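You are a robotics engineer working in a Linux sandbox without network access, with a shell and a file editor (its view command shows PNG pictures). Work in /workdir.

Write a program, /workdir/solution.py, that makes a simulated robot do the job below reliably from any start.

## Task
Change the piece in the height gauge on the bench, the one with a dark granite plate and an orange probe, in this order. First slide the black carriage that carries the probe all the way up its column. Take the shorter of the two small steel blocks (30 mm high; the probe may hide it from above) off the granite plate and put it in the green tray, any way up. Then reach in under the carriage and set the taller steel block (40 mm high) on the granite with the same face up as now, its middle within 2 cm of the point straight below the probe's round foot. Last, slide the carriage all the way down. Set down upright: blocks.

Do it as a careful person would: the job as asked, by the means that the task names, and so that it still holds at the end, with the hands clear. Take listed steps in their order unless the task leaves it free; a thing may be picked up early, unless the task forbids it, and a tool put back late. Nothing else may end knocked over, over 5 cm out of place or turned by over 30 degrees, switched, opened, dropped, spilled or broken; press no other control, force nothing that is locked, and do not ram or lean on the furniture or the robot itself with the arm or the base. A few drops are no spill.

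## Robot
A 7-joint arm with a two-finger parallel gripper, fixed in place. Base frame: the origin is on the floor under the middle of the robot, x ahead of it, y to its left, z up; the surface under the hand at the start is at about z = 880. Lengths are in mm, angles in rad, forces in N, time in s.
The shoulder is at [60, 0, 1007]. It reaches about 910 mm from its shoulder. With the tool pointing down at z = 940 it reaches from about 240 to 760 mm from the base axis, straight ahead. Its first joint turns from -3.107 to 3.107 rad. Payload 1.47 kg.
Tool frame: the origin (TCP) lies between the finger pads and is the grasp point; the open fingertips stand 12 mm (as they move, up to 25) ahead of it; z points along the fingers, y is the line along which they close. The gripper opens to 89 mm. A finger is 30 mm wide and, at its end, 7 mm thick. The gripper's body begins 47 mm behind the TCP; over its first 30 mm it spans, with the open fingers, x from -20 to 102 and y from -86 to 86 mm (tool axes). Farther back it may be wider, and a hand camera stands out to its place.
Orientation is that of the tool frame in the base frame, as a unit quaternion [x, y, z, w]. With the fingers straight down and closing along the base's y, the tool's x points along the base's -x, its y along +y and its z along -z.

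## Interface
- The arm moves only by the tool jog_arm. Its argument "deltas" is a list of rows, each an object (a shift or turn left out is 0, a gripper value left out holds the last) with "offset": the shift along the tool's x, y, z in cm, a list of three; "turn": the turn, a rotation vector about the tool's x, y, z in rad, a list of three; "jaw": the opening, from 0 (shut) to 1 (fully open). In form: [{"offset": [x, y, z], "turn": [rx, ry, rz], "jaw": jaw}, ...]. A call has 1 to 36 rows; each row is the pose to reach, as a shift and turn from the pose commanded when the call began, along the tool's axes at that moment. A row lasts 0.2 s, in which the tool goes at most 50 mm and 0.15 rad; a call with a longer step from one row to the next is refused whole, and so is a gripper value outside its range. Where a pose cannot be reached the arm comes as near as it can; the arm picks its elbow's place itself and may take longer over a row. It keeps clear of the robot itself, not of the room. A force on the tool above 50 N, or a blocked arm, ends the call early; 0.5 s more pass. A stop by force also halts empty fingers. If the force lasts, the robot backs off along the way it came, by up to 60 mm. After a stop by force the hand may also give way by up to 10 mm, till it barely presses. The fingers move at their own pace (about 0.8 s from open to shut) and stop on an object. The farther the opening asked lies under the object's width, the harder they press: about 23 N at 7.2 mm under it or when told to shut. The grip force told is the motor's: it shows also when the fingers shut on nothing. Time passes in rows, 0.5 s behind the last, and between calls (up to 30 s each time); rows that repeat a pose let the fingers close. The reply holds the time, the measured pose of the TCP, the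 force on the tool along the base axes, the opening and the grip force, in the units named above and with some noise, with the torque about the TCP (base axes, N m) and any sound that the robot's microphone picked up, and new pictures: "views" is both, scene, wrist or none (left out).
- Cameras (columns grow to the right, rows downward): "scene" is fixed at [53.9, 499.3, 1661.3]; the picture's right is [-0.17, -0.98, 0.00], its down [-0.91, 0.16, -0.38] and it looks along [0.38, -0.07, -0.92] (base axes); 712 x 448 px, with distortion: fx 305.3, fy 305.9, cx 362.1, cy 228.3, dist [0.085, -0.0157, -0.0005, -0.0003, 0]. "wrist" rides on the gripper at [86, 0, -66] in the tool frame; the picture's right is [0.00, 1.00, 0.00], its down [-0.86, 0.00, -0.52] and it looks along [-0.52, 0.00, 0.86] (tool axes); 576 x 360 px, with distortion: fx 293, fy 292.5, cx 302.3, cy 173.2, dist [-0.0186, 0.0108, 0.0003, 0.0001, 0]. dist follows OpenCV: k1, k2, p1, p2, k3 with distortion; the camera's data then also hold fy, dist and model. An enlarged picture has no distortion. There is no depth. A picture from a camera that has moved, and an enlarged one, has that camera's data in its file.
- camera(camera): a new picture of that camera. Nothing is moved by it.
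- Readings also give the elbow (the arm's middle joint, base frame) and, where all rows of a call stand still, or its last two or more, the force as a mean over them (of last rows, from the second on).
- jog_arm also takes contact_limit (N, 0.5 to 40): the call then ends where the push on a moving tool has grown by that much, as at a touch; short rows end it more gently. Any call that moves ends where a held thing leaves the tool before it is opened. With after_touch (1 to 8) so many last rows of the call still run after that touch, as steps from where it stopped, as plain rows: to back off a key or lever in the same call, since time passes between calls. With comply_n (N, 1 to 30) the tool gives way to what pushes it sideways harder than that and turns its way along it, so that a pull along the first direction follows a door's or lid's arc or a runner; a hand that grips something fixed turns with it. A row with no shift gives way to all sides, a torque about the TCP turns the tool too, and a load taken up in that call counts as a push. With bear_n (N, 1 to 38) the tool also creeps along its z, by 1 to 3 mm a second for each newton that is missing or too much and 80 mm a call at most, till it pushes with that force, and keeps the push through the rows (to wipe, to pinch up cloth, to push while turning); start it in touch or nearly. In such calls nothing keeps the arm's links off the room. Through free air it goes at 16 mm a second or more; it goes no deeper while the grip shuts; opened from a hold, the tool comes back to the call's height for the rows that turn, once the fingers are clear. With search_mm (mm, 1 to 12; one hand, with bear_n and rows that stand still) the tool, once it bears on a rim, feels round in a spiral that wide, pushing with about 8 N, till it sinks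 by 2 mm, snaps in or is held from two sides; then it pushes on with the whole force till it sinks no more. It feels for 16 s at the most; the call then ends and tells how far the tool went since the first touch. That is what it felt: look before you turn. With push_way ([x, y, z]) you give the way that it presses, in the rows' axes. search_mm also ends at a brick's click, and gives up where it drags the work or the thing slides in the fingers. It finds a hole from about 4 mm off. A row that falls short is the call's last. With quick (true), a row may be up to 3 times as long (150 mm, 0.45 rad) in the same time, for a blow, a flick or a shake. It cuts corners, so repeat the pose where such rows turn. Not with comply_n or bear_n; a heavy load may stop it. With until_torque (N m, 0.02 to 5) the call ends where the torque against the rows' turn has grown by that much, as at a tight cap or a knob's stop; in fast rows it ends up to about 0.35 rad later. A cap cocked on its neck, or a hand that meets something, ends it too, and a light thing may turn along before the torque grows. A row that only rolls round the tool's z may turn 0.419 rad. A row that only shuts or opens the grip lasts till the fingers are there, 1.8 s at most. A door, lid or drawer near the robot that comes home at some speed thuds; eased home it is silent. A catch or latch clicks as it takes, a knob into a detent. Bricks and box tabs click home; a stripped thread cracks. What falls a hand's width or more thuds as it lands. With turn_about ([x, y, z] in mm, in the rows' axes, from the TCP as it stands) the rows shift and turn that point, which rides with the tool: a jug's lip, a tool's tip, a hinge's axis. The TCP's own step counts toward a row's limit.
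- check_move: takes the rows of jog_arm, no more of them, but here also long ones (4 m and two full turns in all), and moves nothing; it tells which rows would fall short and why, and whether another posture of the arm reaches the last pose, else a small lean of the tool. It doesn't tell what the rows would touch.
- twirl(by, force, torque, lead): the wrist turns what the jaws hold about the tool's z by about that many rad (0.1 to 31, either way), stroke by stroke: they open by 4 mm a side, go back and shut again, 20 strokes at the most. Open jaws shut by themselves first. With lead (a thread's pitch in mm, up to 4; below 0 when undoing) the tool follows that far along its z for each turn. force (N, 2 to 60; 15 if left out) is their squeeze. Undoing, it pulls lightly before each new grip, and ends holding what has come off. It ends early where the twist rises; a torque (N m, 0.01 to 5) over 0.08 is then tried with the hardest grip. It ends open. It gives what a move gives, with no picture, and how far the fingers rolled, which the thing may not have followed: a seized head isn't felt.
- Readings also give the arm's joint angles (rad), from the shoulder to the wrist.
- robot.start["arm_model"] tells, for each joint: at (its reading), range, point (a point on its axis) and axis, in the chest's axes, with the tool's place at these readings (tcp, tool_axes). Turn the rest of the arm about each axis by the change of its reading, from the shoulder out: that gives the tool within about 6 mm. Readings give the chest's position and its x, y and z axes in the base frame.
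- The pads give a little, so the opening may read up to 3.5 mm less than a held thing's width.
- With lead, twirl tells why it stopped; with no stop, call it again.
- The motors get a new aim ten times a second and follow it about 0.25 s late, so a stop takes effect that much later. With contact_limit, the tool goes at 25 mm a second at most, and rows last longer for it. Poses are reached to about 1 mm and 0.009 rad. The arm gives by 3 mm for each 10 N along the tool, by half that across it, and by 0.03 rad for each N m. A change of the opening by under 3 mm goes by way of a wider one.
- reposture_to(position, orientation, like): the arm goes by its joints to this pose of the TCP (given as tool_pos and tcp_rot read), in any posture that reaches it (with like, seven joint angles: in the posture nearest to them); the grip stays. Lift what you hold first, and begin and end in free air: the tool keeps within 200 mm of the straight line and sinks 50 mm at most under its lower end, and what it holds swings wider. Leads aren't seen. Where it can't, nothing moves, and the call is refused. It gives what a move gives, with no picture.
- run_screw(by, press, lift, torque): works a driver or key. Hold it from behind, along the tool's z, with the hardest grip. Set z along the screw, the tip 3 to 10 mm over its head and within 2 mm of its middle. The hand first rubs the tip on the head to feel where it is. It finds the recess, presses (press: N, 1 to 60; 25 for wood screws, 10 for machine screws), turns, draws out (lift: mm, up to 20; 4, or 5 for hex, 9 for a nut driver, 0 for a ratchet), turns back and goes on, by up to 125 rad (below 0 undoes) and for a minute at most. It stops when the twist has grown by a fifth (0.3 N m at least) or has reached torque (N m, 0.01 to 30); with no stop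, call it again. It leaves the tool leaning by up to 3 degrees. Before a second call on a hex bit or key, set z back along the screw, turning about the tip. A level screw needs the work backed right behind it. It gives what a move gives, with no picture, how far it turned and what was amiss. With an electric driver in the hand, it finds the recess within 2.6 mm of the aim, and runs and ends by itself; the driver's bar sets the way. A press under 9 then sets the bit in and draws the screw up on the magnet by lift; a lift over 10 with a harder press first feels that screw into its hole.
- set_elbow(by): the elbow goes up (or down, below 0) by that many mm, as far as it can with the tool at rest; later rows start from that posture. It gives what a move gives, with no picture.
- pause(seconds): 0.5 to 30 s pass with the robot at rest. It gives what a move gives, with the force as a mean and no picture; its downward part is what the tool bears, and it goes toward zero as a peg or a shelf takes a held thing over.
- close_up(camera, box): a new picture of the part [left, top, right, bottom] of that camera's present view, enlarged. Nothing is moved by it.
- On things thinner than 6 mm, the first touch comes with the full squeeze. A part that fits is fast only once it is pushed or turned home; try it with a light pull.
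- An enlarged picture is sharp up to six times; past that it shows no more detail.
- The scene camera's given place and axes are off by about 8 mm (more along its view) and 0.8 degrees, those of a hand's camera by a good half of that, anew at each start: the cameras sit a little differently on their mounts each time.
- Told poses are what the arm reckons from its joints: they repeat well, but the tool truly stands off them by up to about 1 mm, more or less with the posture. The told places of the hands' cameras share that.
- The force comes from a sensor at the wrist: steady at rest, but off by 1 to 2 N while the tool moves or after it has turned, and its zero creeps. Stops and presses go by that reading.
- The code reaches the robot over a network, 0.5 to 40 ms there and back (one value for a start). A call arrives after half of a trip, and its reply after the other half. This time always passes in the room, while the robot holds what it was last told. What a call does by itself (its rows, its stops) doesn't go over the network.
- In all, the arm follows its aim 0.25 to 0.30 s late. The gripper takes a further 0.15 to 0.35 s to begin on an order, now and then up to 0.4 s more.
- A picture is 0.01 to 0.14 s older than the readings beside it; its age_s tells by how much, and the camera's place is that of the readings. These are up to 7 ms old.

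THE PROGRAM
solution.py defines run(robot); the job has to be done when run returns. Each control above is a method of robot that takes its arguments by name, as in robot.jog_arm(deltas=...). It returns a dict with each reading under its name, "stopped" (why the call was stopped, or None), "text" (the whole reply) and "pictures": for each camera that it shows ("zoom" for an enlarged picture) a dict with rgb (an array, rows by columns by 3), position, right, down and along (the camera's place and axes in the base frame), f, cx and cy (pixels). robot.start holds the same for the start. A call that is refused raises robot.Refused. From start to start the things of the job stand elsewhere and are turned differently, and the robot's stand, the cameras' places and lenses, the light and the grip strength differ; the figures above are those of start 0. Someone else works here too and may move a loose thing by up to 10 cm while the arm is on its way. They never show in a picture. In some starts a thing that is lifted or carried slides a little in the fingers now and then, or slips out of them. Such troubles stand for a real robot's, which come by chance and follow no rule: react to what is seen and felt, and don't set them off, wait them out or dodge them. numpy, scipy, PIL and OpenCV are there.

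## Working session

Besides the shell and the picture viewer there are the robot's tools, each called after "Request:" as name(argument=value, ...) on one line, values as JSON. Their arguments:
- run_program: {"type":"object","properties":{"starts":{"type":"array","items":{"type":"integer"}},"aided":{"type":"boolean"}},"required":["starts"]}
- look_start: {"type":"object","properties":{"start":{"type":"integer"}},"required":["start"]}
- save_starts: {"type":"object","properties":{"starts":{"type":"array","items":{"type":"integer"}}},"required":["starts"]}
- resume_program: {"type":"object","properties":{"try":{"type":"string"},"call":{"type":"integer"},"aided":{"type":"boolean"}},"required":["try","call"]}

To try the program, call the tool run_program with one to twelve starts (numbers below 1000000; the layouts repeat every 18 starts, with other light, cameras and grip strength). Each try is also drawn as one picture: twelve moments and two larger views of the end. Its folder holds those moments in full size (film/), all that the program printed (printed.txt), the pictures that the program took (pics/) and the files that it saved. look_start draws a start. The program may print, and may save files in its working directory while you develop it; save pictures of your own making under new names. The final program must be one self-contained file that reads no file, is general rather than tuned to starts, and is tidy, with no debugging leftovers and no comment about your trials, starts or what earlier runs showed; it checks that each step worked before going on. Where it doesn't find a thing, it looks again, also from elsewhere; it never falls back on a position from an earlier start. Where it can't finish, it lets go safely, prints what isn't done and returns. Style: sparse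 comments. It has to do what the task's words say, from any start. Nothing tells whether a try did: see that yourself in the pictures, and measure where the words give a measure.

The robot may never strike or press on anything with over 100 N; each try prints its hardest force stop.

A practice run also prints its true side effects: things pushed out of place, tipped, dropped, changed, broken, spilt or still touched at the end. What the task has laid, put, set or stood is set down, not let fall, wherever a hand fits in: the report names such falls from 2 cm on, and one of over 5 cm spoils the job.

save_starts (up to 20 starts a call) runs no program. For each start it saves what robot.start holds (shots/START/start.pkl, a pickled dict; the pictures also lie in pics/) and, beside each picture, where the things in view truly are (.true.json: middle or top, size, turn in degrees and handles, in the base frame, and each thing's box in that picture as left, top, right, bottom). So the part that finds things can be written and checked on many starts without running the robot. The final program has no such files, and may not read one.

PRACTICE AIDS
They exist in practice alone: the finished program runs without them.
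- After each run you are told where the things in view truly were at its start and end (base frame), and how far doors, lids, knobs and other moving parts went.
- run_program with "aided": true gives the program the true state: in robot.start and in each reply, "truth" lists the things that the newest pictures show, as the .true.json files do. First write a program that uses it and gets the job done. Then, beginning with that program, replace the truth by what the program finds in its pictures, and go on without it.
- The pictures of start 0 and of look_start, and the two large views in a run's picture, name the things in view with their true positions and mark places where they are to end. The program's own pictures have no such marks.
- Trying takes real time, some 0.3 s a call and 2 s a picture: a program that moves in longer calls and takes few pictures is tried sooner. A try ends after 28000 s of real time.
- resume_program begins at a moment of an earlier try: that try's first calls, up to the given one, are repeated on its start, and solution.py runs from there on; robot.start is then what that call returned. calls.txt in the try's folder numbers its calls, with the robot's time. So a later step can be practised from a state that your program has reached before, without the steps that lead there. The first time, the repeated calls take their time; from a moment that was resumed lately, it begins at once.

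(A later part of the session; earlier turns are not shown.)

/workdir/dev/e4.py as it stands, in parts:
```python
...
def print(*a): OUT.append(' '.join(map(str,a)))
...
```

View /workdir/pics/t.png

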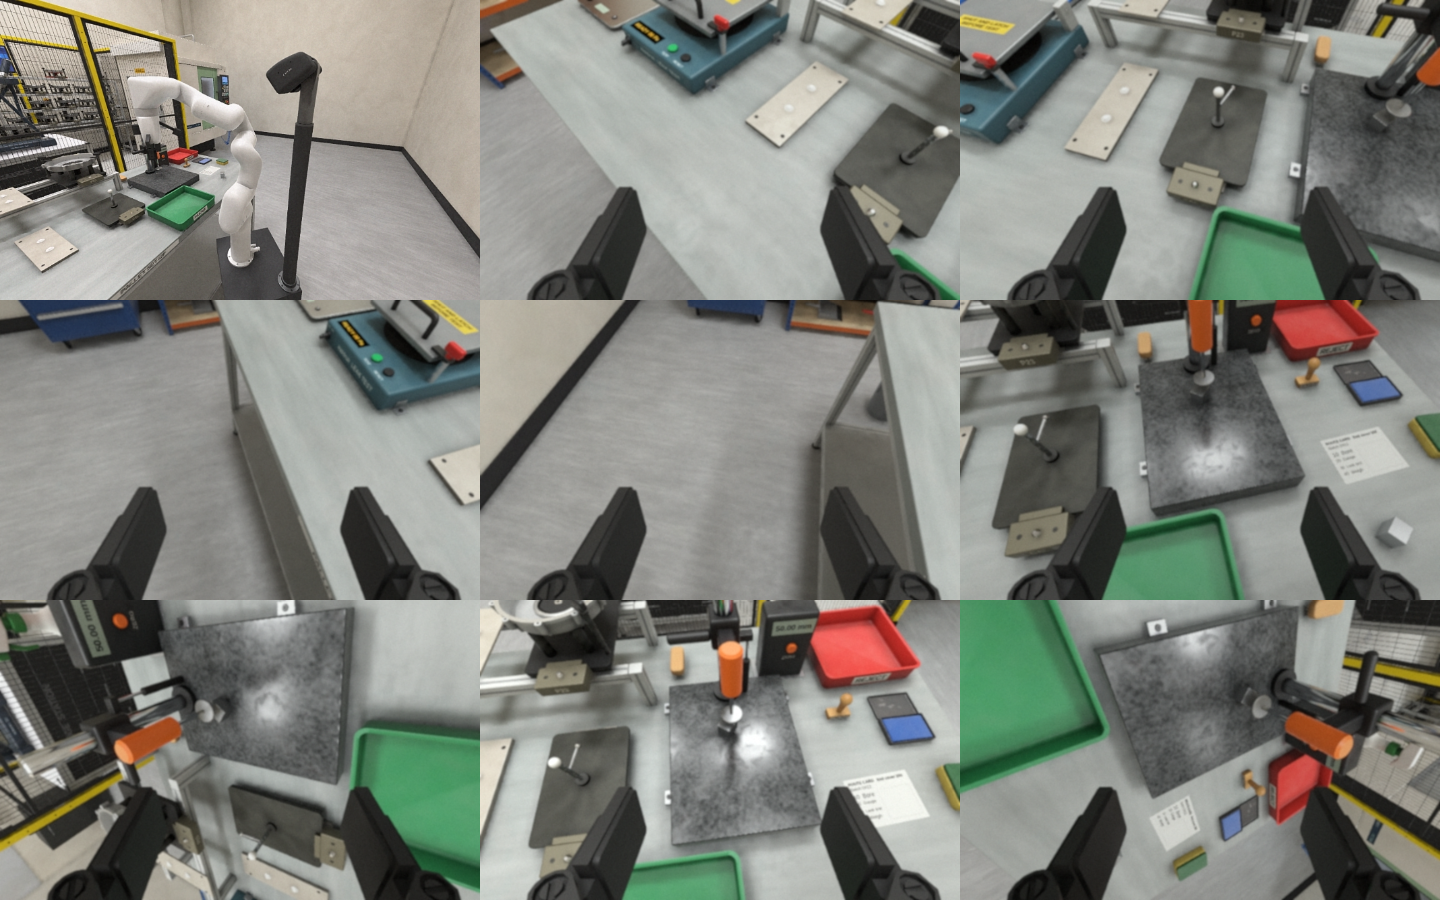

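Request:
run_program(starts=[10807,10811,10815,10817,10804,10816])

```text
start 10807: the program ran to its end; ended at 256 s after 167 calls; force stops 0; side effects: none; picture: runs/028_start10807/film.png
truly, at the start (base frame, mm): probe carriage middle [526.0, -664.0, 1107.0], slid to 40.0 (shut 0.0, open 90.0); setting block middle [485.0, -641.0, 945.0], turned -62.0 degrees; parts tray middle [318.0, -247.0, 905.0], turned -135.0 degrees; setting block middle [125.0, -595.0, 900.0], turned -28.0 degrees; probe spot top [481.0, -622.0, 930.0], turned -135.0 degrees
truly, at the end (base frame, mm): probe carriage middle [526.0, -664.0, 1057.0], slid to 90.0 (shut 0.0, open 90.0); setting block middle [318.0, -242.0, 899.0], turned -62.0 degrees; parts tray middle [318.0, -247.0, 905.0], turned -135.0 degrees; setting block middle [483.0, -620.0, 950.0], turned 5.0 degrees; probe spot top [481.0, -622.0, 930.0], turned -135.0 degrees; probe plunger middle [481.0, -622.0, 992.0], slid to 40.0 (shut 0.0, open 60.0); right swing clamp of pallet twenty-three middle [771.0, -561.0, 1134.0], turned to 0.0 degrees (shut 0.0, open 95.0); calibration pallet middle [639.0, -321.0, 953.0], turned -135.0 degrees; parts brush middle [743.0, -714.0, 897.0], turned -47.0 degrees; fixture pallet middle [867.0, -549.0, 1065.0], turned -135.0 degrees; cast housing middle [886.0, -568.0, 1102.0], turned -117.0 degrees; rubber stamp middle [311.0, -834.0, 919.0], turned -135.0 degrees
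truly, parts that move: probe carriage slides from 0 (shut) to 90 (open) mm: 40 at the start, -0 to 90 on the way, 90 at the end; probe plunger slides from 0 (shut) to 60 (open) mm: -0 at the start, -0 to 40 on the way, 40 at the end; right swing clamp of pallet twenty-three turns from 0 (shut) to 95 (open) degrees: 0 at the start, 0 to 0 on the way, 0 at the end; left swing clamp of pallet twenty-three turns from 0 (shut) to 95 (open) degrees: 0 at the start, 0 to 0 on the way, 0 at the end; zero button slides from 0 (shut) to 3 (open) mm: -0 at the start, -0 to -0 on the way, -0 at the end; spray bottle trigger turns from 0 (shut) to 20 (open) degrees: -0 at the start, -0 to -0 on the way, -0 at the end
Done: short block in the tray, tall block under the probe, carriage down.

start 10811: the program ran to its end; ended at 250 s after 166 calls; force stops 0; side effects: none; picture: runs/028_start10811/film.png
truly, at the start (base frame, mm): probe carriage middle [841.0, 102.0, 1107.0], slid to 40.0 (shut 0.0, open 90.0); setting block middle [780.0, 100.0, 945.0], turned -90.0 degrees; parts tray middle [400.0, 250.0, 905.0], turned -90.0 degrees; setting block middle [338.0, -210.0, 900.0], turned -158.0 degrees; probe spot top [780.0, 100.0, 930.0], turned -90.0 degrees
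truly, at the end (base frame, mm): probe carriage middle [841.0, 102.0, 1057.0], slid to 90.0 (shut 0.0, open 90.0); setting block middle [403.0, 248.0, 899.0], turned -90.0 degrees; parts tray middle [400.0, 250.0, 905.0], turned -90.0 degrees; setting block middle [780.0, 100.0, 950.0], turned -106.0 degrees; probe spot top [780.0, 100.0, 930.0], turned -90.0 degrees; probe plunger middle [780.0, 100.0, 992.0], slid to 40.0 (shut 0.0, open 60.0); right swing clamp of pallet twenty-three middle [942.0, 347.0, 1134.0], turned to 0.0 degrees (shut 0.0, open 95.0); calibration pallet middle [679.0, 425.0, 953.0], turned -90.0 degrees; parts brush middle [1030.0, 220.0, 897.0], turned -2.0 degrees; fixture pallet middle [1002.0, 425.0, 1065.0], turned -90.0 degrees; cast housing middle [1028.0, 425.0, 1102.0], turned -72.0 degrees; rubber stamp middle [810.0, -170.0, 919.0], turned -90.0 degrees
truly, parts that move: probe carriage slides from 0 (shut) to 90 (open) mm: 40 at the start, -0 to 90 on the way, 90 at the end; probe plunger slides from 0 (shut) to 60 (open) mm: -0 at the start, -0 to 40 on the way, 40 at the end; right swing clamp of pallet twenty-three turns from 0 (shut) to 95 (open) degrees: 0 at the start, 0 to 0 on the way, 0 at the end; zero button slides from 0 (shut) to 3 (open) mm: -0 at the start, -0 to -0 on the way, -0 at the end; left swing clamp of pallet twenty-three turns from 0 (shut) to 95 (open) degrees: 0 at the start, 0 to 0 on the way, 0 at the end; spray bottle trigger turns from 0 (shut) to 20 (open) degrees: -0 at the start, -0 to -0 on the way, -0 at the end
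Done: short block in the tray, tall block under the probe, carriage down.

start 10815: the program ran to its end; ended at 288 s after 184 calls; force stops 0; side effects: none; picture: runs/028_start10815/film.png
truly, at the start (base frame, mm): probe carriage middle [841.0, 102.0, 1107.0], slid to 40.0 (shut 0.0, open 90.0); setting block middle [776.0, 108.0, 945.0], turned -9.0 degrees; parts tray middle [362.0, 202.0, 905.0], turned 0.0 degrees; setting block middle [342.0, -209.0, 900.0], turned -135.0 degrees; probe spot top [780.0, 100.0, 930.0], turned -90.0 degrees
truly, at the end (base frame, mm): probe carriage middle [841.0, 102.0, 1057.0], slid to 90.0 (shut 0.0, open 90.0); setting block middle [367.0, 204.0, 899.0], turned -14.0 degrees; parts tray middle [362.0, 202.0, 905.0], turned 0.0 degrees; setting block middle [779.0, 100.0, 950.0], turned -106.0 degrees; probe spot top [780.0, 100.0, 930.0], turned -90.0 degrees; probe plunger middle [780.0, 100.0, 992.0], slid to 40.0 (shut 0.0, open 60.0); right swing clamp of pallet twenty-three middle [942.0, 347.0, 1134.0], turned to 0.0 degrees (shut 0.0, open 95.0); calibration pallet middle [679.0, 425.0, 953.0], turned -90.0 degrees; parts brush middle [1030.0, 220.0, 897.0], turned -2.0 degrees; fixture pallet middle [1002.0, 425.0, 1065.0], turned -90.0 degrees; rubber stamp middle [810.0, -170.0, 919.0], turned -90.0 degrees
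truly, parts that move: probe carriage slides from 0 (shut) to 90 (open) mm: 40 at the start, -0 to 90 on the way, 90 at the end; probe plunger slides from 0 (shut) to 60 (open) mm: -0 at the start, -0 to 40 on the way, 40 at the end; right swing clamp of pallet twenty-three turns from 0 (shut) to 95 (open) degrees: 0 at the start, 0 to 0 on the way, 0 at the end; zero button slides from 0 (shut) to 3 (open) mm: -0 at the start, -0 to -0 on the way, -0 at the end; spray bottle trigger turns from 0 (shut) to 20 (open) degrees: -0 at the start, -0 to -0 on the way, -0 at the end
Done: short block in the tray, tall block under the probe, carriage down.

start 10817: the program ran to its end; ended at 315 s after 215 calls; force stops 0; side effects: none; picture: runs/028_start10817/film.png
truly, at the start (base frame, mm): probe carriage middle [452.0, 667.0, 1107.0], slid to 40.0 (shut 0.0, open 90.0); setting block middle [418.0, 636.0, 945.0], turned -176.0 degrees; parts tray middle [27.0, 447.0, 905.0], turned 47.0 degrees; setting block middle [280.0, 250.0, 900.0], turned -19.0 degrees; probe spot top [410.0, 622.0, 930.0], turned -45.0 degrees
truly, at the end (base frame, mm): probe carriage middle [452.0, 667.0, 1057.0], slid to 90.0 (shut 0.0, open 90.0); setting block middle [33.0, 447.0, 899.0], turned -176.0 degrees; parts tray middle [27.0, 447.0, 905.0], turned 47.0 degrees; setting block middle [411.0, 622.0, 950.0], turned -29.0 degrees; probe spot top [410.0, 622.0, 930.0], turned -45.0 degrees; probe plunger middle [410.0, 622.0, 992.0], slid to 40.0 (shut 0.0, open 60.0); right swing clamp of pallet twenty-three middle [349.0, 912.0, 1134.0], turned to 0.0 degrees (shut 0.0, open 95.0); calibration pallet middle [108.0, 780.0, 953.0], turned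 -45.0 degrees; parts brush middle [502.0, 884.0, 897.0], turned 43.0 degrees; fixture pallet middle [337.0, 1009.0, 1065.0], turned -45.0 degrees; cast housing middle [355.0, 1028.0, 1102.0], turned -27.0 degrees; rubber stamp middle [622.0, 453.0, 919.0], turned -45.0 degrees
truly, parts that move: probe carriage slides from 0 (shut) to 90 (open) mm: 40 at the start, -0 to 90 on the way, 90 at the end; probe plunger slides from 0 (shut) to 60 (open) mm: -0 at the start, -0 to 40 on the way, 40 at the end; right swing clamp of pallet twenty-three turns from 0 (shut) to 95 (open) degrees: 0 at the start, 0 to 0 on the way, 0 at the end; left swing clamp of pallet twenty-three turns from 0 (shut) to 95 (open) degrees: 0 at the start, 0 to 0 on the way, 0 at the end; zero button slides from 0 (shut) to 3 (open) mm: -0 at the start, -0 to -0 on the way, -0 at the end
Done: short block in the tray, tall block under the probe, carriage down.

start 10804: the program ran to its end; ended at 243 s after 164 calls; force stops 0; side effects: none; picture: runs/028_start10804/film.png
truly, at the start (base frame, mm): probe carriage middle [841.0, -98.0, 1107.0], slid to 40.0 (shut 0.0, open 90.0); setting block middle [768.0, -94.0, 945.0], turned -61.0 degrees; parts tray middle [385.0, -21.0, 905.0], turned 8.0 degrees; setting block middle [336.0, -326.0, 900.0], turned -97.0 degrees; probe spot top [780.0, -100.0, 930.0], turned -90.0 degrees
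truly, at the end (base frame, mm): probe carriage middle [841.0, -98.0, 1057.0], slid to 90.0 (shut 0.0, open 90.0); setting block middle [383.0, -23.0, 899.0], turned -60.0 degrees; parts tray middle [385.0, -21.0, 905.0], turned 8.0 degrees; setting block middle [780.0, -99.0, 950.0], turned -36.0 degrees; probe spot top [780.0, -100.0, 930.0], turned -90.0 degrees; probe plunger middle [780.0, -100.0, 992.0], slid to 40.0 (shut 0.0, open 60.0); right swing clamp of pallet twenty-three middle [942.0, 147.0, 1134.0], turned to 0.0 degrees (shut 0.0, open 95.0); calibration pallet middle [679.0, 225.0, 953.0], turned -90.0 degrees; parts brush middle [1030.0, 20.0, 897.0], turned -2.0 degrees; fixture pallet middle [1002.0, 225.0, 1065.0], turned -90.0 degrees; cast housing middle [1028.0, 225.0, 1102.0], turned -72.0 degrees; rubber stamp middle [810.0, -370.0, 919.0], turned -90.0 degrees
truly, parts that move: probe carriage slides from 0 (shut) to 90 (open) mm: 40 at the start, -0 to 90 on the way, 90 at the end; probe plunger slides from 0 (shut) to 60 (open) mm: -0 at the start, -0 to 40 on the way, 40 at the end; right swing clamp of pallet twenty-three turns from 0 (shut) to 95 (open) degrees: 0 at the start, 0 to 0 on the way, 0 at the end; spray bottle trigger turns from 0 (shut) to 20 (open) degrees: -0 at the start, -0 to -0 on the way, -0 at the end; zero button slides from 0 (shut) to 3 (open) mm: -0 at the start, -0 to -0 on the way, -0 at the end
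Done: short block in the tray, tall block under the probe, carriage down.

start 10816: the simulator could not run this start; take another
```

```bash
cd /workdir; ls runs | tail -20; for s in 10815 10817; do awk '{c=substr($4,1,2); m["jo"]="j"; m["pa"]=""; m["ca"]="C"; m["cl"]="Z"; m["re"]="R"; printf "%s", m[c]}' runs/028_start$s/calls.txt; echo; cat runs/028_start$s/printed.txt; ls runs/028_start$s; done
```

```text
026_start9012
026_start9015
026_start9017
027_start10800
027_start10801
027_start10802
027_start10803
027_start10805
027_start10806
027_start10808
027_start10809
027_start10810
027_start10812
027_start10813
027_start10814
028_start10804
028_start10807
028_start10811
028_start10815
028_start10817
CjCjCjCCjCjCZjCZjCjjjjjjjjjCjCZjjCZjjCZjjCjjCjCZjjCZjCZjjCjjjjjjjCZjCZjCZjjCjjjCjjjjCZjCZjRCZjCZjCZjjCjjjjjjjCZjCZjRjCZjjCjjjjjjjCZjCZjCjjjjjjjjjCC
Done: short block in the tray, tall block under the probe, carriage down.
calls.txt
film
film.png
pics
printed.txt
solution.py
CjCjjCjRCCjCjCZjCZjCjjjjjjjjjCjjCZjCZjjCZjjCjjjjjjjjCZjCZjCZjjCjjjCjjjjCZjRCZjCZjRCZjCZjjCjjjjjjCZjjCZjCZjjCjjjjjjCZjCZjCZjjCjjjjjjjCZjCZjCZjjRCZjjCjjjjjjjCZjRCZjCjjjjjjjjjCC
Done: short block in the tray, tall block under the probe, carriage down.
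calls.txt
film
film.png
pics
printed.txt
solution.py
```

```bash
cd /workdir; cat > /tmp/mont.py <<'E'
import sys,glob,os
from PIL import Image,ImageDraw
for s in (10815,10817):
    fs=sorted(glob.glob(f'runs/028_start{s}/pics/*wrist.png'))
    n=len(fs); rows=(n+5)//6
    M=Image.new('RGB',(256*6,160*rows))
    for i,f in enumerate(fs):
        im=Image.open(f).convert('RGB').resize((256,160))
        ImageDraw.Draw(im).text((3,3),os.path.basename(f)[:3],fill=(255,0,0))
        M.paste(im,(256*(i%6),160*(i//6)))
    M.save(f'/tmp/m{s}.png'); print(s,n)
E
python3 /tmp/mont.py
```

```text
10815 38
10817 42
```

View /tmp/m10815.png

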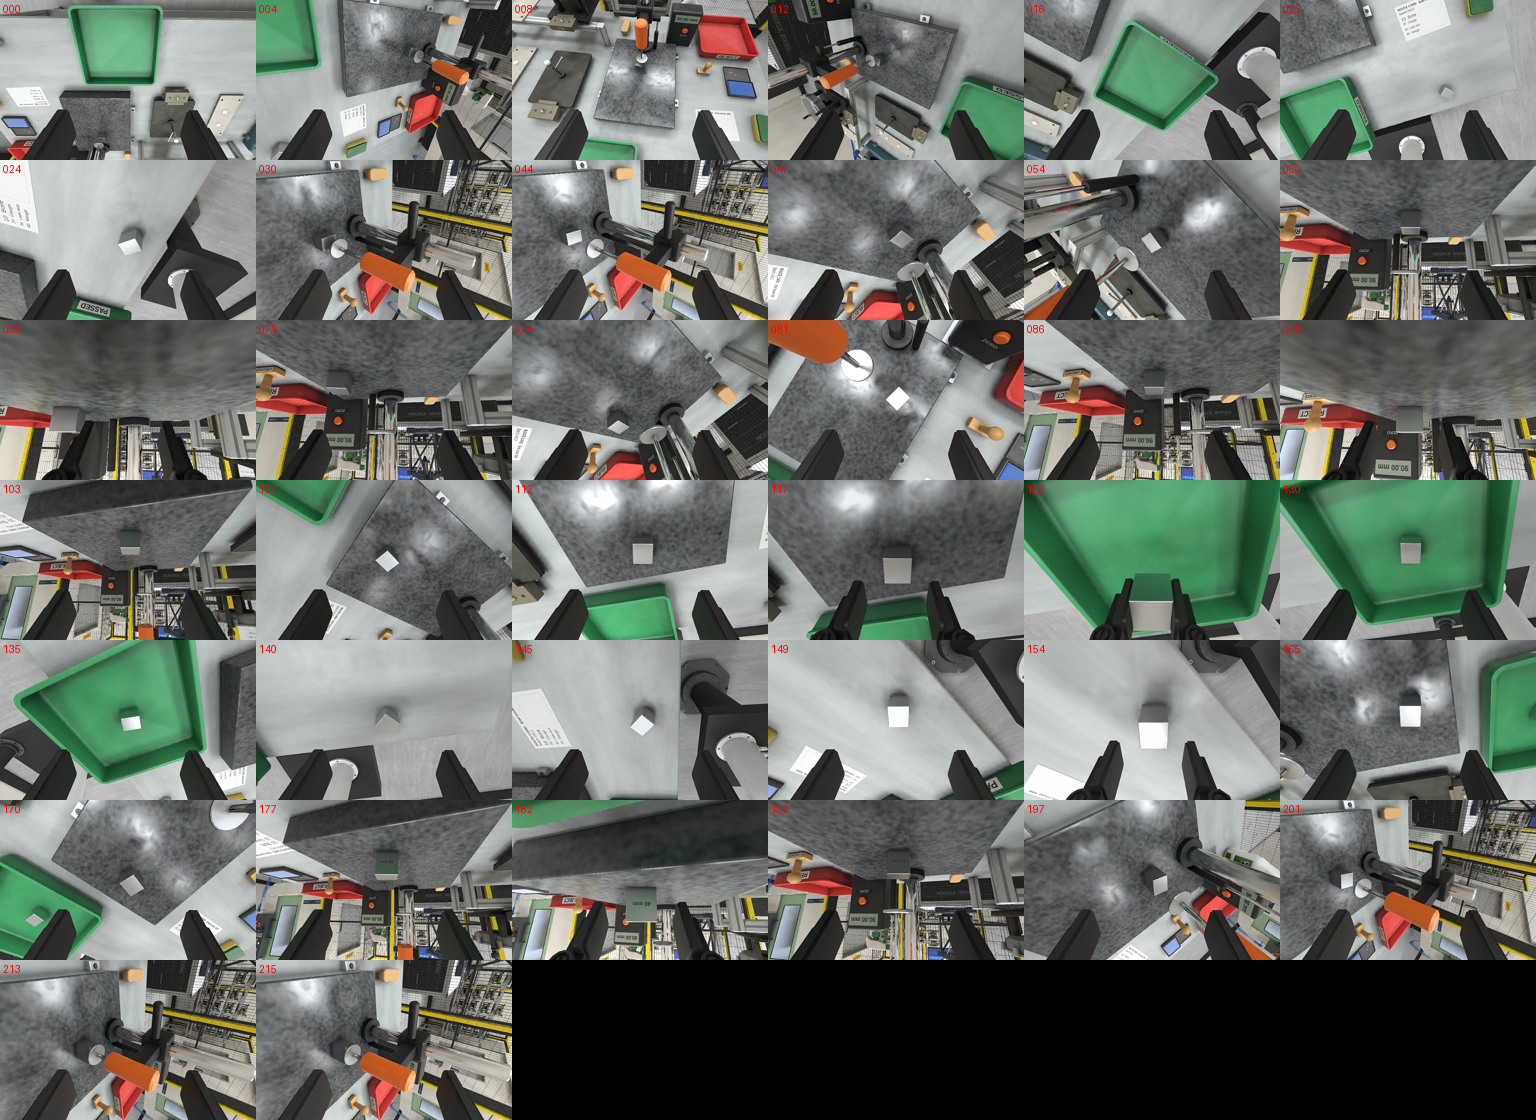

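View /tmp/m10817.png

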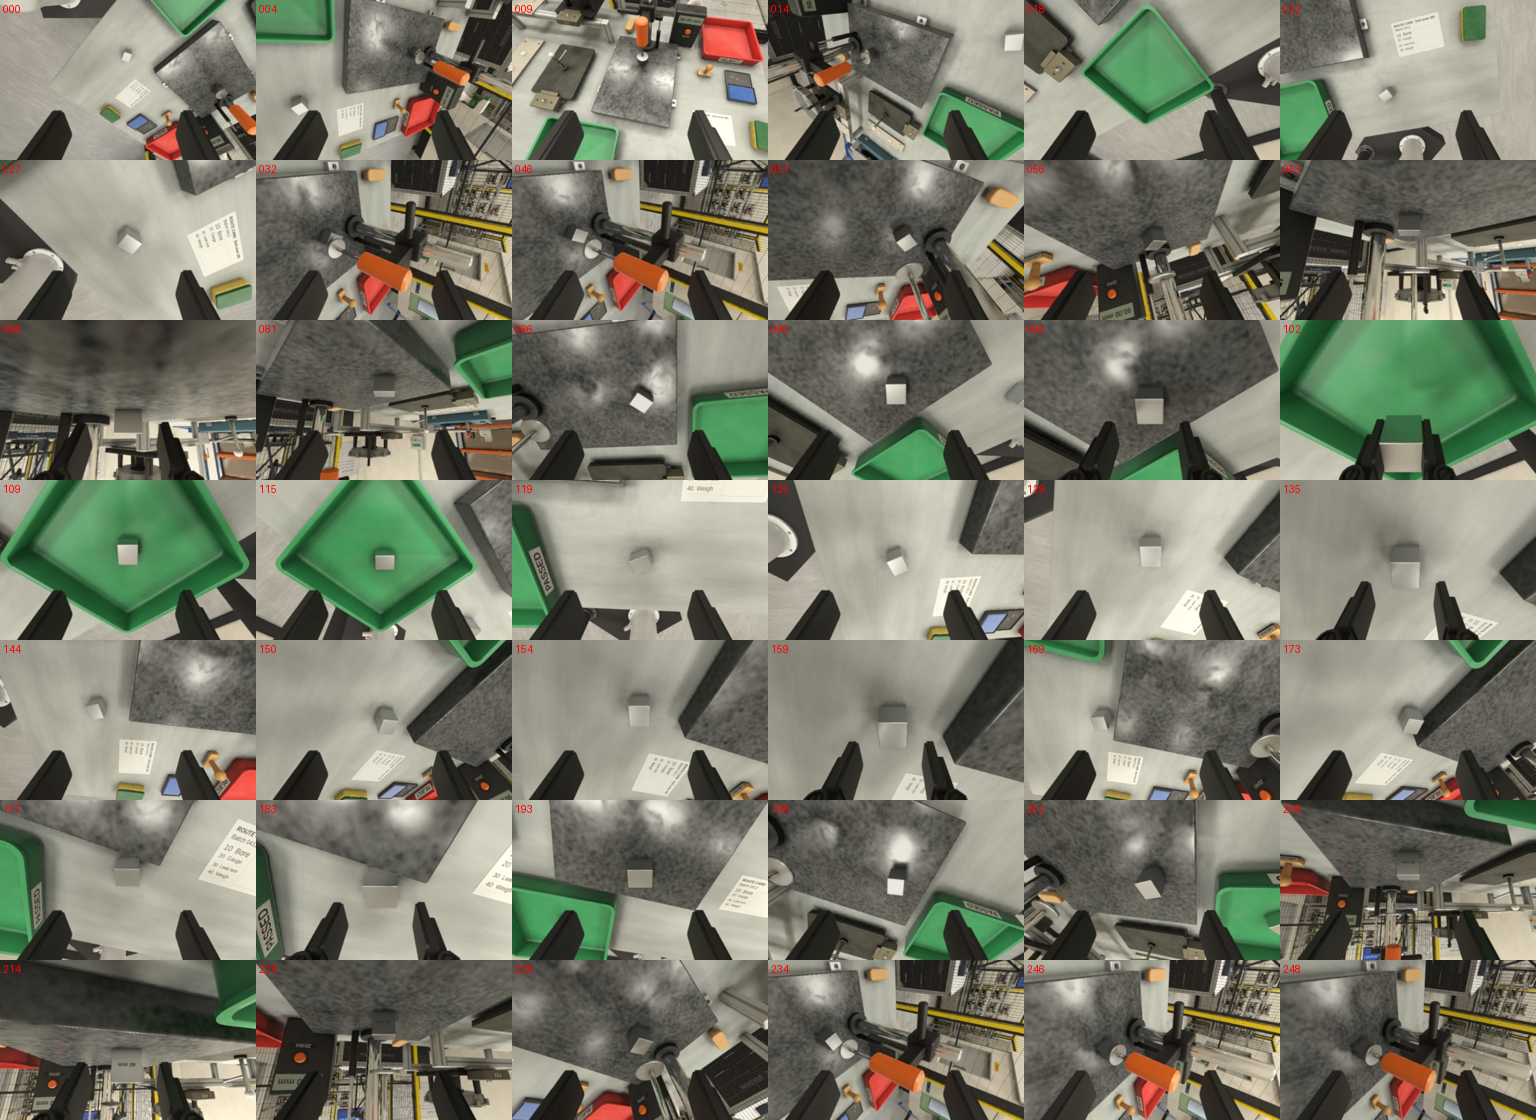

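```bash
cd /workdir; cut -c1-260 runs/028_start10817/calls.txt | sed -n 112,175p
```

```text
112 160.4 s pause
113 160.4 s camera
114 163.8 s jog_arm
115 165.4 s jog_arm
116 168.4 s jog_arm
117 170.2 s jog_arm
118 172.3 s jog_arm
119 174.1 s jog_arm
120 175.1 s pause
121 175.1 s camera
122 175.3 s close_up
123 177.6 s jog_arm
124 178.3 s jog_arm
125 179.3 s pause
126 179.4 s camera
127 179.4 s close_up
128 181.1 s jog_arm
129 182.1 s pause
130 182.1 s camera
131 182.2 s close_up
132 183.8 s jog_arm
133 184.9 s jog_arm
134 185.9 s pause
135 185.9 s camera
136 189.4 s jog_arm
137 190.9 s jog_arm
138 194.1 s jog_arm
139 195.7 s jog_arm
140 198.0 s jog_arm
141 199.6 s jog_arm
142 200.6 s pause
143 200.6 s camera
144 200.8 s close_up
145 203.0 s jog_arm
146 204.0 s pause
147 204.0 s camera
148 204.0 s close_up
149 208.3 s jog_arm
150 209.3 s pause
151 209.4 s camera
152 209.4 s close_up
153 211.0 s jog_arm
154 212.2 s jog_arm
155 213.2 s pause
156 213.2 s camera
157 216.6 s jog_arm
158 218.2 s jog_arm
159 221.8 s jog_arm
160 226.5 s jog_arm
161 228.1 s jog_arm
162 230.2 s jog_arm
163 232.6 s jog_arm
164 233.6 s pause
165 233.6 s camera
166 233.8 s close_up
167 238.1 s jog_arm
168 239.1 s pause
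169 239.1 s camera
170 239.2 s close_up
171 241.1 s jog_arm
172 242.1 s pause
173 242.1 s camera
174 242.2 s close_up
175 247.9 s jog_arm
```

```bash
cd /workdir; cmp solution.py runs/028_start10817/solution.py && echo same; wc -l solution.py; grep -n "^def \|^class \|    def " solution.py
```

```text
same
1409 solution.py
39:class Failed(Exception):
45:def unit(v):
49:def wrap(angle, period=2 * np.pi):
53:def level(heading):
57:def bearing(v):
61:def turned(vector):
65:def turn_of(matrix):
69:def apart(pose, other):
74:def tool_axes(heading, tilt=0.0, roll=0.0):
82:class Thing:
89:    def world(self, points):
92:    def local(self, points):
96:    def middle(self):
101:class Grasp:
109:    def pose(self, block):
114:    def way_out(self, pos, rot):
120:    def tipped(self, block):
125:def finger_reach(opening):
130:def lattice(low, high, spacing):
135:def finger_boxes(opening):
145:def hand_points(opening):
158:def slab(low, high):
162:def post(x, y, radius, low, high):
166:def distance_to(solids, points):
171:    def outside(a, b):
177:def gauge_solids(lift):
192:def tray_solids():
199:def between(start, end, step):
207:def camera_pose(target, rot, distance):
214:class Arm:
217:    def __init__(self, robot):
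231:    def note(self, reply, asked_rot=None):
241:    def forward(self, joints):
251:    def posture(self, pos, rot):
268:    def reaches(self, pos, rot, bend=0.7):
273:    def coordinates(self, pos, rot):
282:    def pose(self, coordinates):
287:    def arc(self, start, end):
299:    def is_near(self, pos, rot, distance, angle):
302:    def follow(self, poses, **options):
317:    def through(self, poses, step=25.0, **options):
322:    def settle(self, pos, rot):
328:    def swing(self, *postures):
334:    def reposture(self, joints):
345:    def grip(self, opening):
352:class View:
355:    def __init__(self, picture, mount=np.zeros(6), arm=None):
378:    def remount(self, mount):
382:    def depth(self, points):
385:    def pixels(self, points):
389:    def rays(self, pixels):
393:    def on_level(self, pixels, height):
397:    def pick(self, image, pixels):
401:    def shows(self, points):
404:    def coloured(self, hues, saturation):
412:    def edges(self, blur):
429:    def edge_support(self, starts, ends, slack, samples, of_hand=False):
445:def best_first(fits):
449:def climb(score, start, steps, slacks):
470:def box_score(views, poses, size, slack, samples=10):
489:def fit_block(views, guess, slacks, steps=(1, 1, 0, 0.05, 0)):
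496:def search_blocks(view, feet, size, slack, count, slants=(0.0,)):
515:def standing_fits(view, foot, sizes):
520:def agreed_fits(fits, others):
529:def perched_fits(views, foot, size):
540:def label_match(view, block, normal):
560:def ring(radius, height, count=16):
565:def probe_sightings(view):
586:def placed(points, poses):
593:def gauge_score(views, states, slack, plate_share=0.5):
622:def fit_gauge(views, gauge, lift, slacks):
628:def gauge_reading(view, gauge):
635:def search_gauge(views, near):
655:def finger_shift(views):
657:    def score(shifts, slack):
676:def calibrate(views, gauge):
716:    def misfit(state):
730:def fit_tray(view, bench):
745:        def outline(pose):
749:        def misfit(pose):
768:class Job:
769:    def __init__(self, robot):
780:    def bench(self):
785:    def distances(self, points, both_blocks=False):
795:    def clearance(self, poses, opening=FULL_OPENING, both_blocks=False):
803:    def room(self, path):
806:    def in_sight(self, pose, foot):
813:    def effort(self, pose):
818:    def travel(self, pos, rot):
831:    def untwist(self):
847:    def go_round(self, pos, rot):
853:        def drawn_back(at, axes, back, inward, up):
873:    def must(stopped):
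879:    def look(self):
885:    def look_closer(self, view, point):
894:    def overview(self):
897:    def survey(self, azimuth, tilts=(0.35, 0.75)):
905:    def views_of(self, foot, distance, count=2, wanted=lambda sight: True):
924:    def find_gauge(self):
933:    def measure_gauge(self, probe, distance):
955:    def find_tray(self):
966:    def beyond_plate(self, points):
971:    def beyond_tray(self, points):
974:    def ground(self, points):
978:    def resting_places(self, near, reach, perched):
993:    def identify(self, view, guess, perched):
1017:    def spot_block(self, view, near, reach, perched=False):
1032:    def block_sightings(self):
1049:    def find_block(self, kind):
1057:    def right_way_up(self, block):
1072:    def read_carriage(self):
1080:    def slide_carriage(self, goal):
1086:        def at_handle(lift, short_by=8.0, back=0.0):
1115:    def grasps_from_above(self, block, turn, width):
1131:    def leaning_grasps(self, block, turn, width):
1143:    def plan_grasp(self, block, goal=None):
1159:    def plan_tip(self, block):
1170:    def fits(self, grasp, block, margin):
1178:    def confirm(self, view, block, least_score, steps):
1189:    def pick_up(self, block, grasp):
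1218:    def withdraw(self, entry, hover):
1223:    def set_down(self):
1246:    def carry_low(self, block, goal):
1254:        def leeway(way):
1263:    def carry_over(self, block, goal, turn=0.0):
1279:    def tip_over(self, block):
1292:    def over_tray(self):
1302:    def to_stage(self, block):
1311:        def cost(turn):
1318:    def remove_short_block(self):
1341:    def insert_tall_block(self):
1369:    def lower_probe(self):
1381:    def free_hand(self):
1388:def run(robot):
```

```bash
cd /workdir; sed -n 1186,1409p solution.py
```

```text
        self.doubted = block.foot
        return None

    def pick_up(self, block, grasp):
        """Grips a block if it is still in place; returns it as last seen, or None."""
        arm = self.arm
        if grasp is None:
            self.find_tray()  # it may have shifted and left room for the next attempt
            raise Failed("the hand has no room at the block")
        self.travel(*grasp.way_out(*grasp.pose(block))[1])
        close = self.look_closer(self.look(), block.middle)
        seen = self.confirm(close, block, 0.45, (1, 1, 0, 0.05, 0))
        if seen is None:
            return None
        trust = 0.3 if grasp.tilt else 0.7
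        block = replace(block, foot=block.foot + trust * (seen.foot - block.foot),
                        yaw=block.yaw + trust * (seen.yaw - block.yaw))
        pose = grasp.pose(block)
        entry, hover = grasp.way_out(*pose)
        arm.grip(grasp.opening)
        self.must(arm.through([entry], 20))
        arm.settle(*entry)
        if (self.confirm(self.look(), block, 0.25, (0.5, 0.5, 0.5, 0, 0))
                and not arm.through([pose], 4, contact_limit=6)):
            arm.grip(0)
            if 25 < arm.opening < grasp.opening - 6:
                self.holding = grasp
                return block
            arm.grip(max(grasp.opening, arm.opening + 10))
        self.withdraw(entry, hover)
        return None

    def withdraw(self, entry, hover):
        arm = self.arm
        self.must(arm.follow(between((arm.pos, arm.rot), entry, 12) + between(entry, hover, 25)))
        arm.grip(FULL_OPENING)

    def set_down(self):
        """Lowers the held block until it rests and lets go; notes if it has slipped out instead."""
        arm, grasp = self.arm, self.holding
        foot = arm.pos - level(bearing(arm.rot[:, 0])) * grasp.behind
        foot[2] = self.ground(foot)
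        if arm.opening > 20:
            rest = np.r_[arm.pos[:2], foot[2] + grasp.height]
            start, path = (arm.pos, arm.rot), []
            for above, step in ((36, 4.0), (9, 2.5), (-7, 1.3)):
                if start[0][2] > rest[2] + above:
                    path += between(start, (rest + UP * above, arm.rot), step)
                    start = path[-1]
            arm.follow(path, contact_limit=5)
            foot[2] = max(foot[2], arm.pos[2] - grasp.height)
        else:
            back = self.places[self.kind] - foot
            foot += back * min(1.0, 70 / (np.linalg.norm(back) + 1))
            foot[2] = self.gauge.foot[2]
        self.fallen |= arm.opening < 20
        self.places[self.kind], self.holding = foot, None
        arm.grip(max(grasp.opening, arm.opening + 10))
        self.withdraw(*grasp.way_out(arm.pos, arm.rot))

    def carry_low(self, block, goal):
        """Carries a block in the leaning grip just over the granite, feeling its way."""
        grasp = self.holding
        (start, rot), (end, _) = grasp.pose(block), grasp.pose(replace(block, foot=goal))
        back = level(bearing(rot[:, 0]))
        ways = [[(pos + UP * 4, rot) for pos in (start + back * out, end + back * into, end - UP)]
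                for out, into in ((0, 0), (25, 0), (0, 25), (60, 0), (60, 50))]

        def leeway(way):
            path = between((start, rot), way[0], 10) + between(*way[:2], 10) + between(*way[1:], 10)
            middles = np.array([pos - start + block.foot + UP * 24 for pos, _ in path])
            return min(round(self.clearance(path, self.arm.opening)), 6,
                       self.distances(middles).min() - 22)

        lifted = (start + back * 2 + UP * 3, rot)
        self.arm.through([lifted, *max(ways, key=leeway)], 5, contact_limit=12)

    def carry_over(self, block, goal, turn=0.0):
        """Carries a block held from above: low, but clear of rims even if it slides to the tips."""
        arm = self.arm
        pos, rot = self.holding.pose(Thing(goal, block.yaw + turn))
        low = (arm.pos + UP * 12, arm.rot)
        way = [low] + arm.arc(low, (np.r_[pos[:2], low[0][2]], rot))
        if abs(self.ground(arm.pos) - self.ground(goal)) > 1 or block.slant:
            points = np.array([pose[0] for pose in way])
            plate, tray = self.beyond_plate(points), self.beyond_tray(points)
            rise = max(0, (np.minimum(plate, tray) > 50).argmin() - 1)
            height = (self.gauge.foot[2] + finger_reach(arm.opening) + block.size[2]
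                      + 20 * abs(block.slant) + (9 if tray.min() < 30 else -5))
            high = [(np.r_[pos[:2], height], rot) for pos, rot in way[rise:]]
            way = way[:rise + 1] + between(way[rise], high[0], 22) + high
        return arm.through(way, 40)

    def tip_over(self, block):
        """Turns the held block forward by a quarter turn, its lowest edge just over the granite."""
        grasp = self.holding
        pos, rot = grasp.pose(block)
        ahead, half = level(block.yaw + grasp.turn), grasp.height - grasp.behind
        edge, poses = block.foot + ahead * half, []
        for part in np.linspace(0, 1, 18):
            turn = turned(np.cross(UP, ahead) * part * np.pi / 2)
            pivot = edge + UP * 6 - ahead * part * (half + block.size[2] / 2)
            poses.append((pivot + turn @ (pos - edge), turn @ rot))
        self.holding = grasp.tipped(block)
        self.arm.through(poses, contact_limit=15)

    def over_tray(self):
        """Whether there is tray all round below the hand."""
        view, arm = self.look(), self.arm
        around = ring(85, 0, 24)
        around = around[(around[:, 0] > 0) | (np.abs(around[:, 1]) > 45)] @ arm.rot.T + arm.pos
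        around[:, 2] = self.bench
        points = np.vstack([around + UP * TRAY_FLOOR, around + UP * TRAY[2]])
        green = view.pick(view.coloured(*GREEN), view.pixels(points[view.shows(points)]))
        return (~green).sum() < 2

    def to_stage(self, block):
        """Brings the held block to the open granite, turned to suit the next grasp."""
        grasp, stage = self.holding, self.gauge.world(STAGE)
        if grasp.tilt == REACH_TILT:
            self.carry_low(block, stage)
            return
        heading = bearing(stage - self.arm.shoulder) + (1.5 if self.fallen else -0.45)
        period = np.pi / 2 if block.size[2] == TALL[0][2] else np.pi

        def cost(turn):
            there = Thing(stage, block.yaw + turn)
            return not self.fits(grasp, there, 7), abs(turn) + self.effort(grasp.pose(there))

        turns = wrap(heading - block.yaw, period) + np.array([-1, 0, 1]) * period
        self.carry_over(block, stage, min(turns, key=cost))

    def remove_short_block(self):
        for attempt in range(10):
            block = self.find_block(SHORT)
            in_tray = self.beyond_tray(block.foot) < -18 and block.foot[2] < self.bench + 20
            # A block that fell into the tray is set down afresh where the fingers have room.
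            grasp = None if in_tray and (attempt > 5 or not self.fallen) else self.plan_grasp(block)
            self.fallen = False
            if in_tray and grasp is None:
                return
            block = self.pick_up(block, grasp)
            if block is None:
                continue
            tray_moved = False
            if grasp.tilt:
                self.to_stage(block)
            elif not (self.carry_over(block, self.tray.foot) or in_tray or self.over_tray()):
                tray_moved = True
                self.carry_over(block, self.gauge.world(STAGE))
            self.set_down()
            if tray_moved or self.fallen:
                self.find_tray()
        raise Failed("the short block would not go into the tray")

    def insert_tall_block(self):
        spot, toppled = self.gauge.foot, self.fallen
        for attempt in range(16):
            block = self.find_block(TALL)
            staged = np.linalg.norm(block.foot - self.gauge.world(STAGE)) < 40
            if block.size != TALL[0] or block.slant:
                self.fallen = toppled = True
            elif self.fallen and staged:
                upright = self.right_way_up(block)
                self.fallen = toppled = toppled if upright is None else not upright
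            direct = None
            if not self.fallen and self.beyond_plate(block.foot) < 0:
                if np.linalg.norm(block.foot - spot) < (8 if attempt < 5 else 13):
                    return
                direct = self.plan_grasp(block, spot)
            tipping = self.plan_tip(block) if self.fallen and staged else None
            block = self.pick_up(block, direct or tipping or self.plan_grasp(block))
            if block is None:
                continue
            if direct:
                self.carry_low(block, spot)
            elif tipping:
                self.tip_over(block)
            else:
                self.to_stage(block)
            self.set_down()
        raise Failed("the tall block would not go under the probe")

    def lower_probe(self):
        """Slides the carriage down; a block that is then missing under the probe is put back."""
        for again in (False, True):
            if again:
                self.slide_carriage(TRAVEL)
                self.insert_tall_block()
            self.slide_carriage(0.0)
            reading = gauge_reading(self.look(), self.gauge)
            if abs(reading - TALL[0][2]) < 7:
                return
        raise Failed("the probe does not rest on the tall block")

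    def free_hand(self):
        if self.holding:
            self.set_down()
        elif self.arm.opening < FULL_OPENING - 5:
            self.arm.grip(FULL_OPENING)


def run(robot):
    job = Job(robot)
    steps = [("find the gauge", job.find_gauge),
             ("find the tray", job.find_tray),
             ("find the tall block", lambda: job.find_block(TALL)),
             ("slide the carriage up", lambda: job.slide_carriage(TRAVEL)),
             ("put the short block in the tray", job.remove_short_block),
             ("set the tall block under the probe", job.insert_tall_block),
             ("slide the carriage down", job.lower_probe)]
    for index, (name, step) in enumerate(steps):
        for _ in range(3):
            try:
                step()
                break
            except (Failed, robot.Refused) as trouble:
                print(f"Could not {name}: {trouble}")
                with suppress(Failed, robot.Refused):
                    job.free_hand()
        else:
            print("Not done:", "; ".join(name for name, _ in steps[index:]))
            return
    print("Done: short block in the tray, tall block under the probe, carriage down.")
```

View /workdir/runs/028_start10817/film.png

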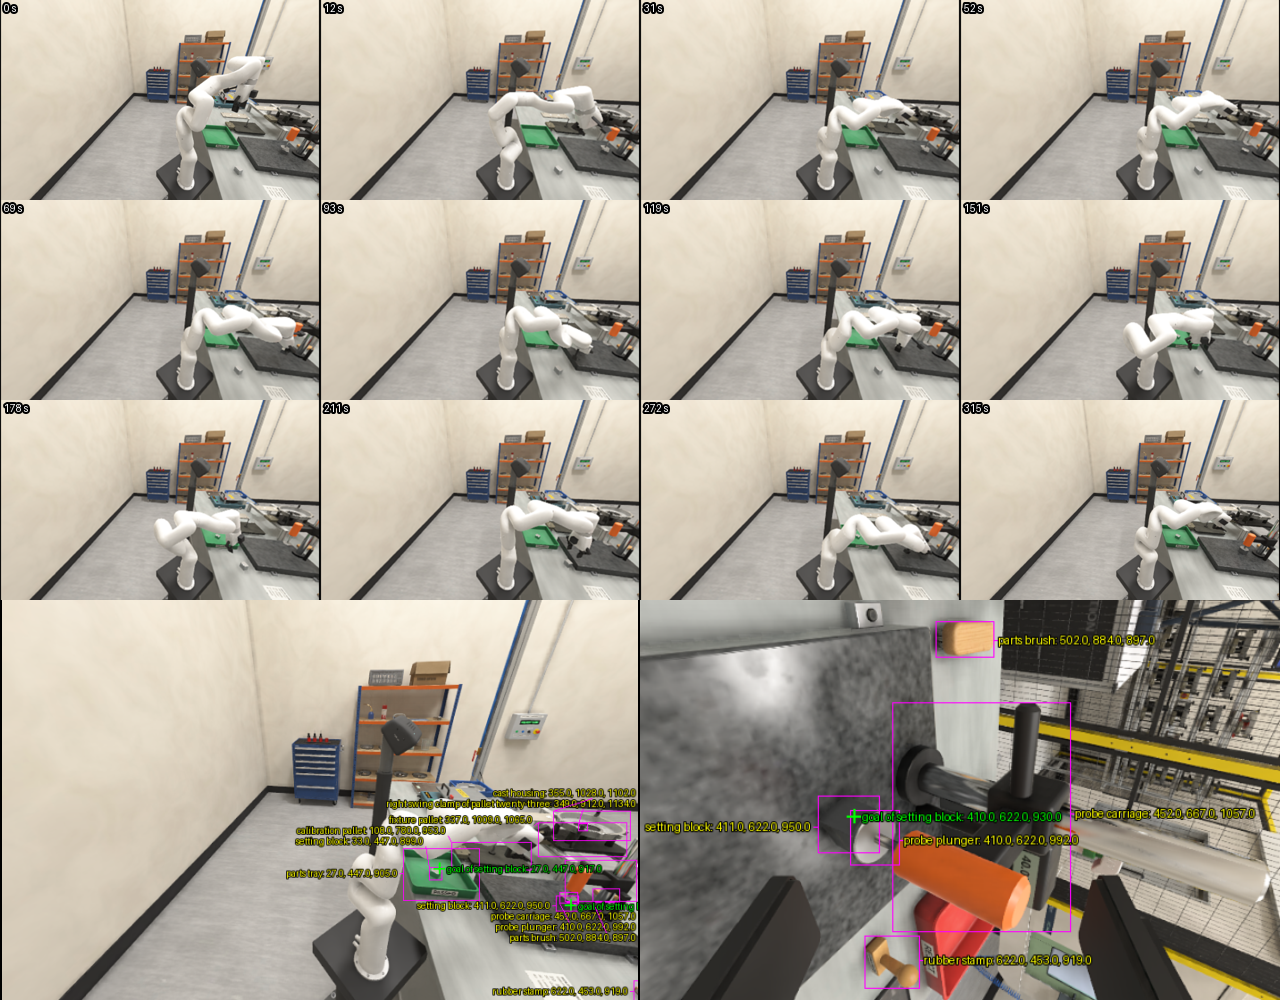

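```bash
cd /workdir; cp solution.py dev/solution_final_keep.py; md5sum solution.py; cat > solution.py <<'E'
def run(robot):
    s = robot.start
    print(s["text"][:700])
    print("stopped:", s["stopped"])
    for cam in ("wrist", "scene"):
        r = robot.camera(camera=cam)
        for t in r.get("truth", []):
            if any(k in str(t) for k in ("setting block", "gauge")):
                print(cam, str(t)[:260])
E
```

```text
f33958d433d156d857b4732cc9878a0d  solution.py
```

Request:
resume_program(try="028_start10817", call=116, aided=true)

```text
start 10817: the program ran to its end; ended at 168 s after 2 calls; force stops 0; side effects: comparator carriage was not taken as far as it goes; picture: runs/029_start10817/film.png
truly, at the start (base frame, mm): probe carriage middle [452.0, 667.0, 1107.0], slid to 40.0 (shut 0.0, open 90.0); setting block middle [418.0, 636.0, 945.0], turned -176.0 degrees; parts tray middle [27.0, 447.0, 905.0], turned 47.0 degrees; setting block middle [280.0, 250.0, 900.0], turned -19.0 degrees; probe spot top [410.0, 622.0, 930.0], turned -45.0 degrees
truly, at the end (base frame, mm): probe carriage middle [452.0, 667.0, 1147.0], slid to -0.0 (shut 0.0, open 90.0); setting block middle [33.0, 447.0, 899.0], turned -176.0 degrees; parts tray middle [27.0, 447.0, 905.0], turned 47.0 degrees; setting block middle [290.0, 314.0, 900.0], turned -24.0 degrees; probe spot top [410.0, 622.0, 930.0], turned -45.0 degrees; route card middle [491.0, 272.0, 880.0], turned -42.0 degrees; probe plunger middle [410.0, 622.0, 1042.0], slid to -0.0 (shut 0.0, open 60.0); rubber stamp middle [622.0, 453.0, 919.0], turned -45.0 degrees; calibration pallet middle [108.0, 780.0, 953.0], turned -45.0 degrees
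truly, parts that move: probe carriage slides from 0 (shut) to 90 (open) mm: 40 at the start, -0 to 40 on the way, -0 at the end; probe plunger slides from 0 (shut) to 60 (open) mm: -0 at the start, -0 to -0 on the way, -0 at the end; right swing clamp of pallet twenty-three turns from 0 (shut) to 95 (open) degrees: 0 at the start, 0 to 0 on the way, 0 at the end; zero button slides from 0 (shut) to 3 (open) mm: -0 at the start, -0 to -0 on the way, -0 at the end; left swing clamp of pallet twenty-three turns from 0 (shut) to 95 (open) degrees: 0 at the start, 0 to 0 on the way, 0 at the end
time: 168.4
tool_pos: [303.3, 396.6, 986.5]
tcp_rot: [0.319, 0.948, -0.004, -0.001]
force: [-1.3, 0.5, -1.6]
torque: [-0.08, -0.13, 0.01]
opening: 0.0
grasp_force: 22.6
joint angles: [1.051, -0.019, -0.031, 2.005, 0.0, 1.164, -1.471]
elbow: [85.0, 39.9, 1301.0]
joints allow a turn about the tool's z of: [4.538, -1.571]
chest position: [-0.2, 0.3, 1007.0]
chest axes: [[1.0, 0.0001, 0.0002], [-0.0001, 1.0, -0.0001], [-0.0002, 0.0001, 1.0]]
stopped in row 13: the held thing left the tool; the commanded pose is now the measured one
stopped: stopped in row 13: the held thing left the tool; the commanded pose is now the measured one
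wrist {'name': 'setting block', 'centre': [33.0, 447.0, 899.0], 'size': [35.0, 30.0, 30.0], 'yaw': -176.0, 'tilt': 0, 'foot_top_z': [884.0, 914.0]}
wrist {'name': 'setting block', 'centre': [290.0, 314.0, 900.0], 'size': [35.0, 30.0, 40.0], 'yaw': -24.0, 'tilt': 0, 'foot_top_z': [880.0, 920.0]}
scene {'name': 'setting block', 'centre': [33.0, 447.0, 899.0], 'size': [35.0, 30.0, 30.0], 'yaw': -176.0, 'tilt': 0, 'foot_top_z': [884.0, 914.0]}
scene {'name': 'setting block', 'centre': [290.0, 314.0, 900.0], 'size': [35.0, 30.0, 40.0], 'yaw': -24.0, 'tilt': 0, 'foot_top_z': [880.0, 920.0]}
```

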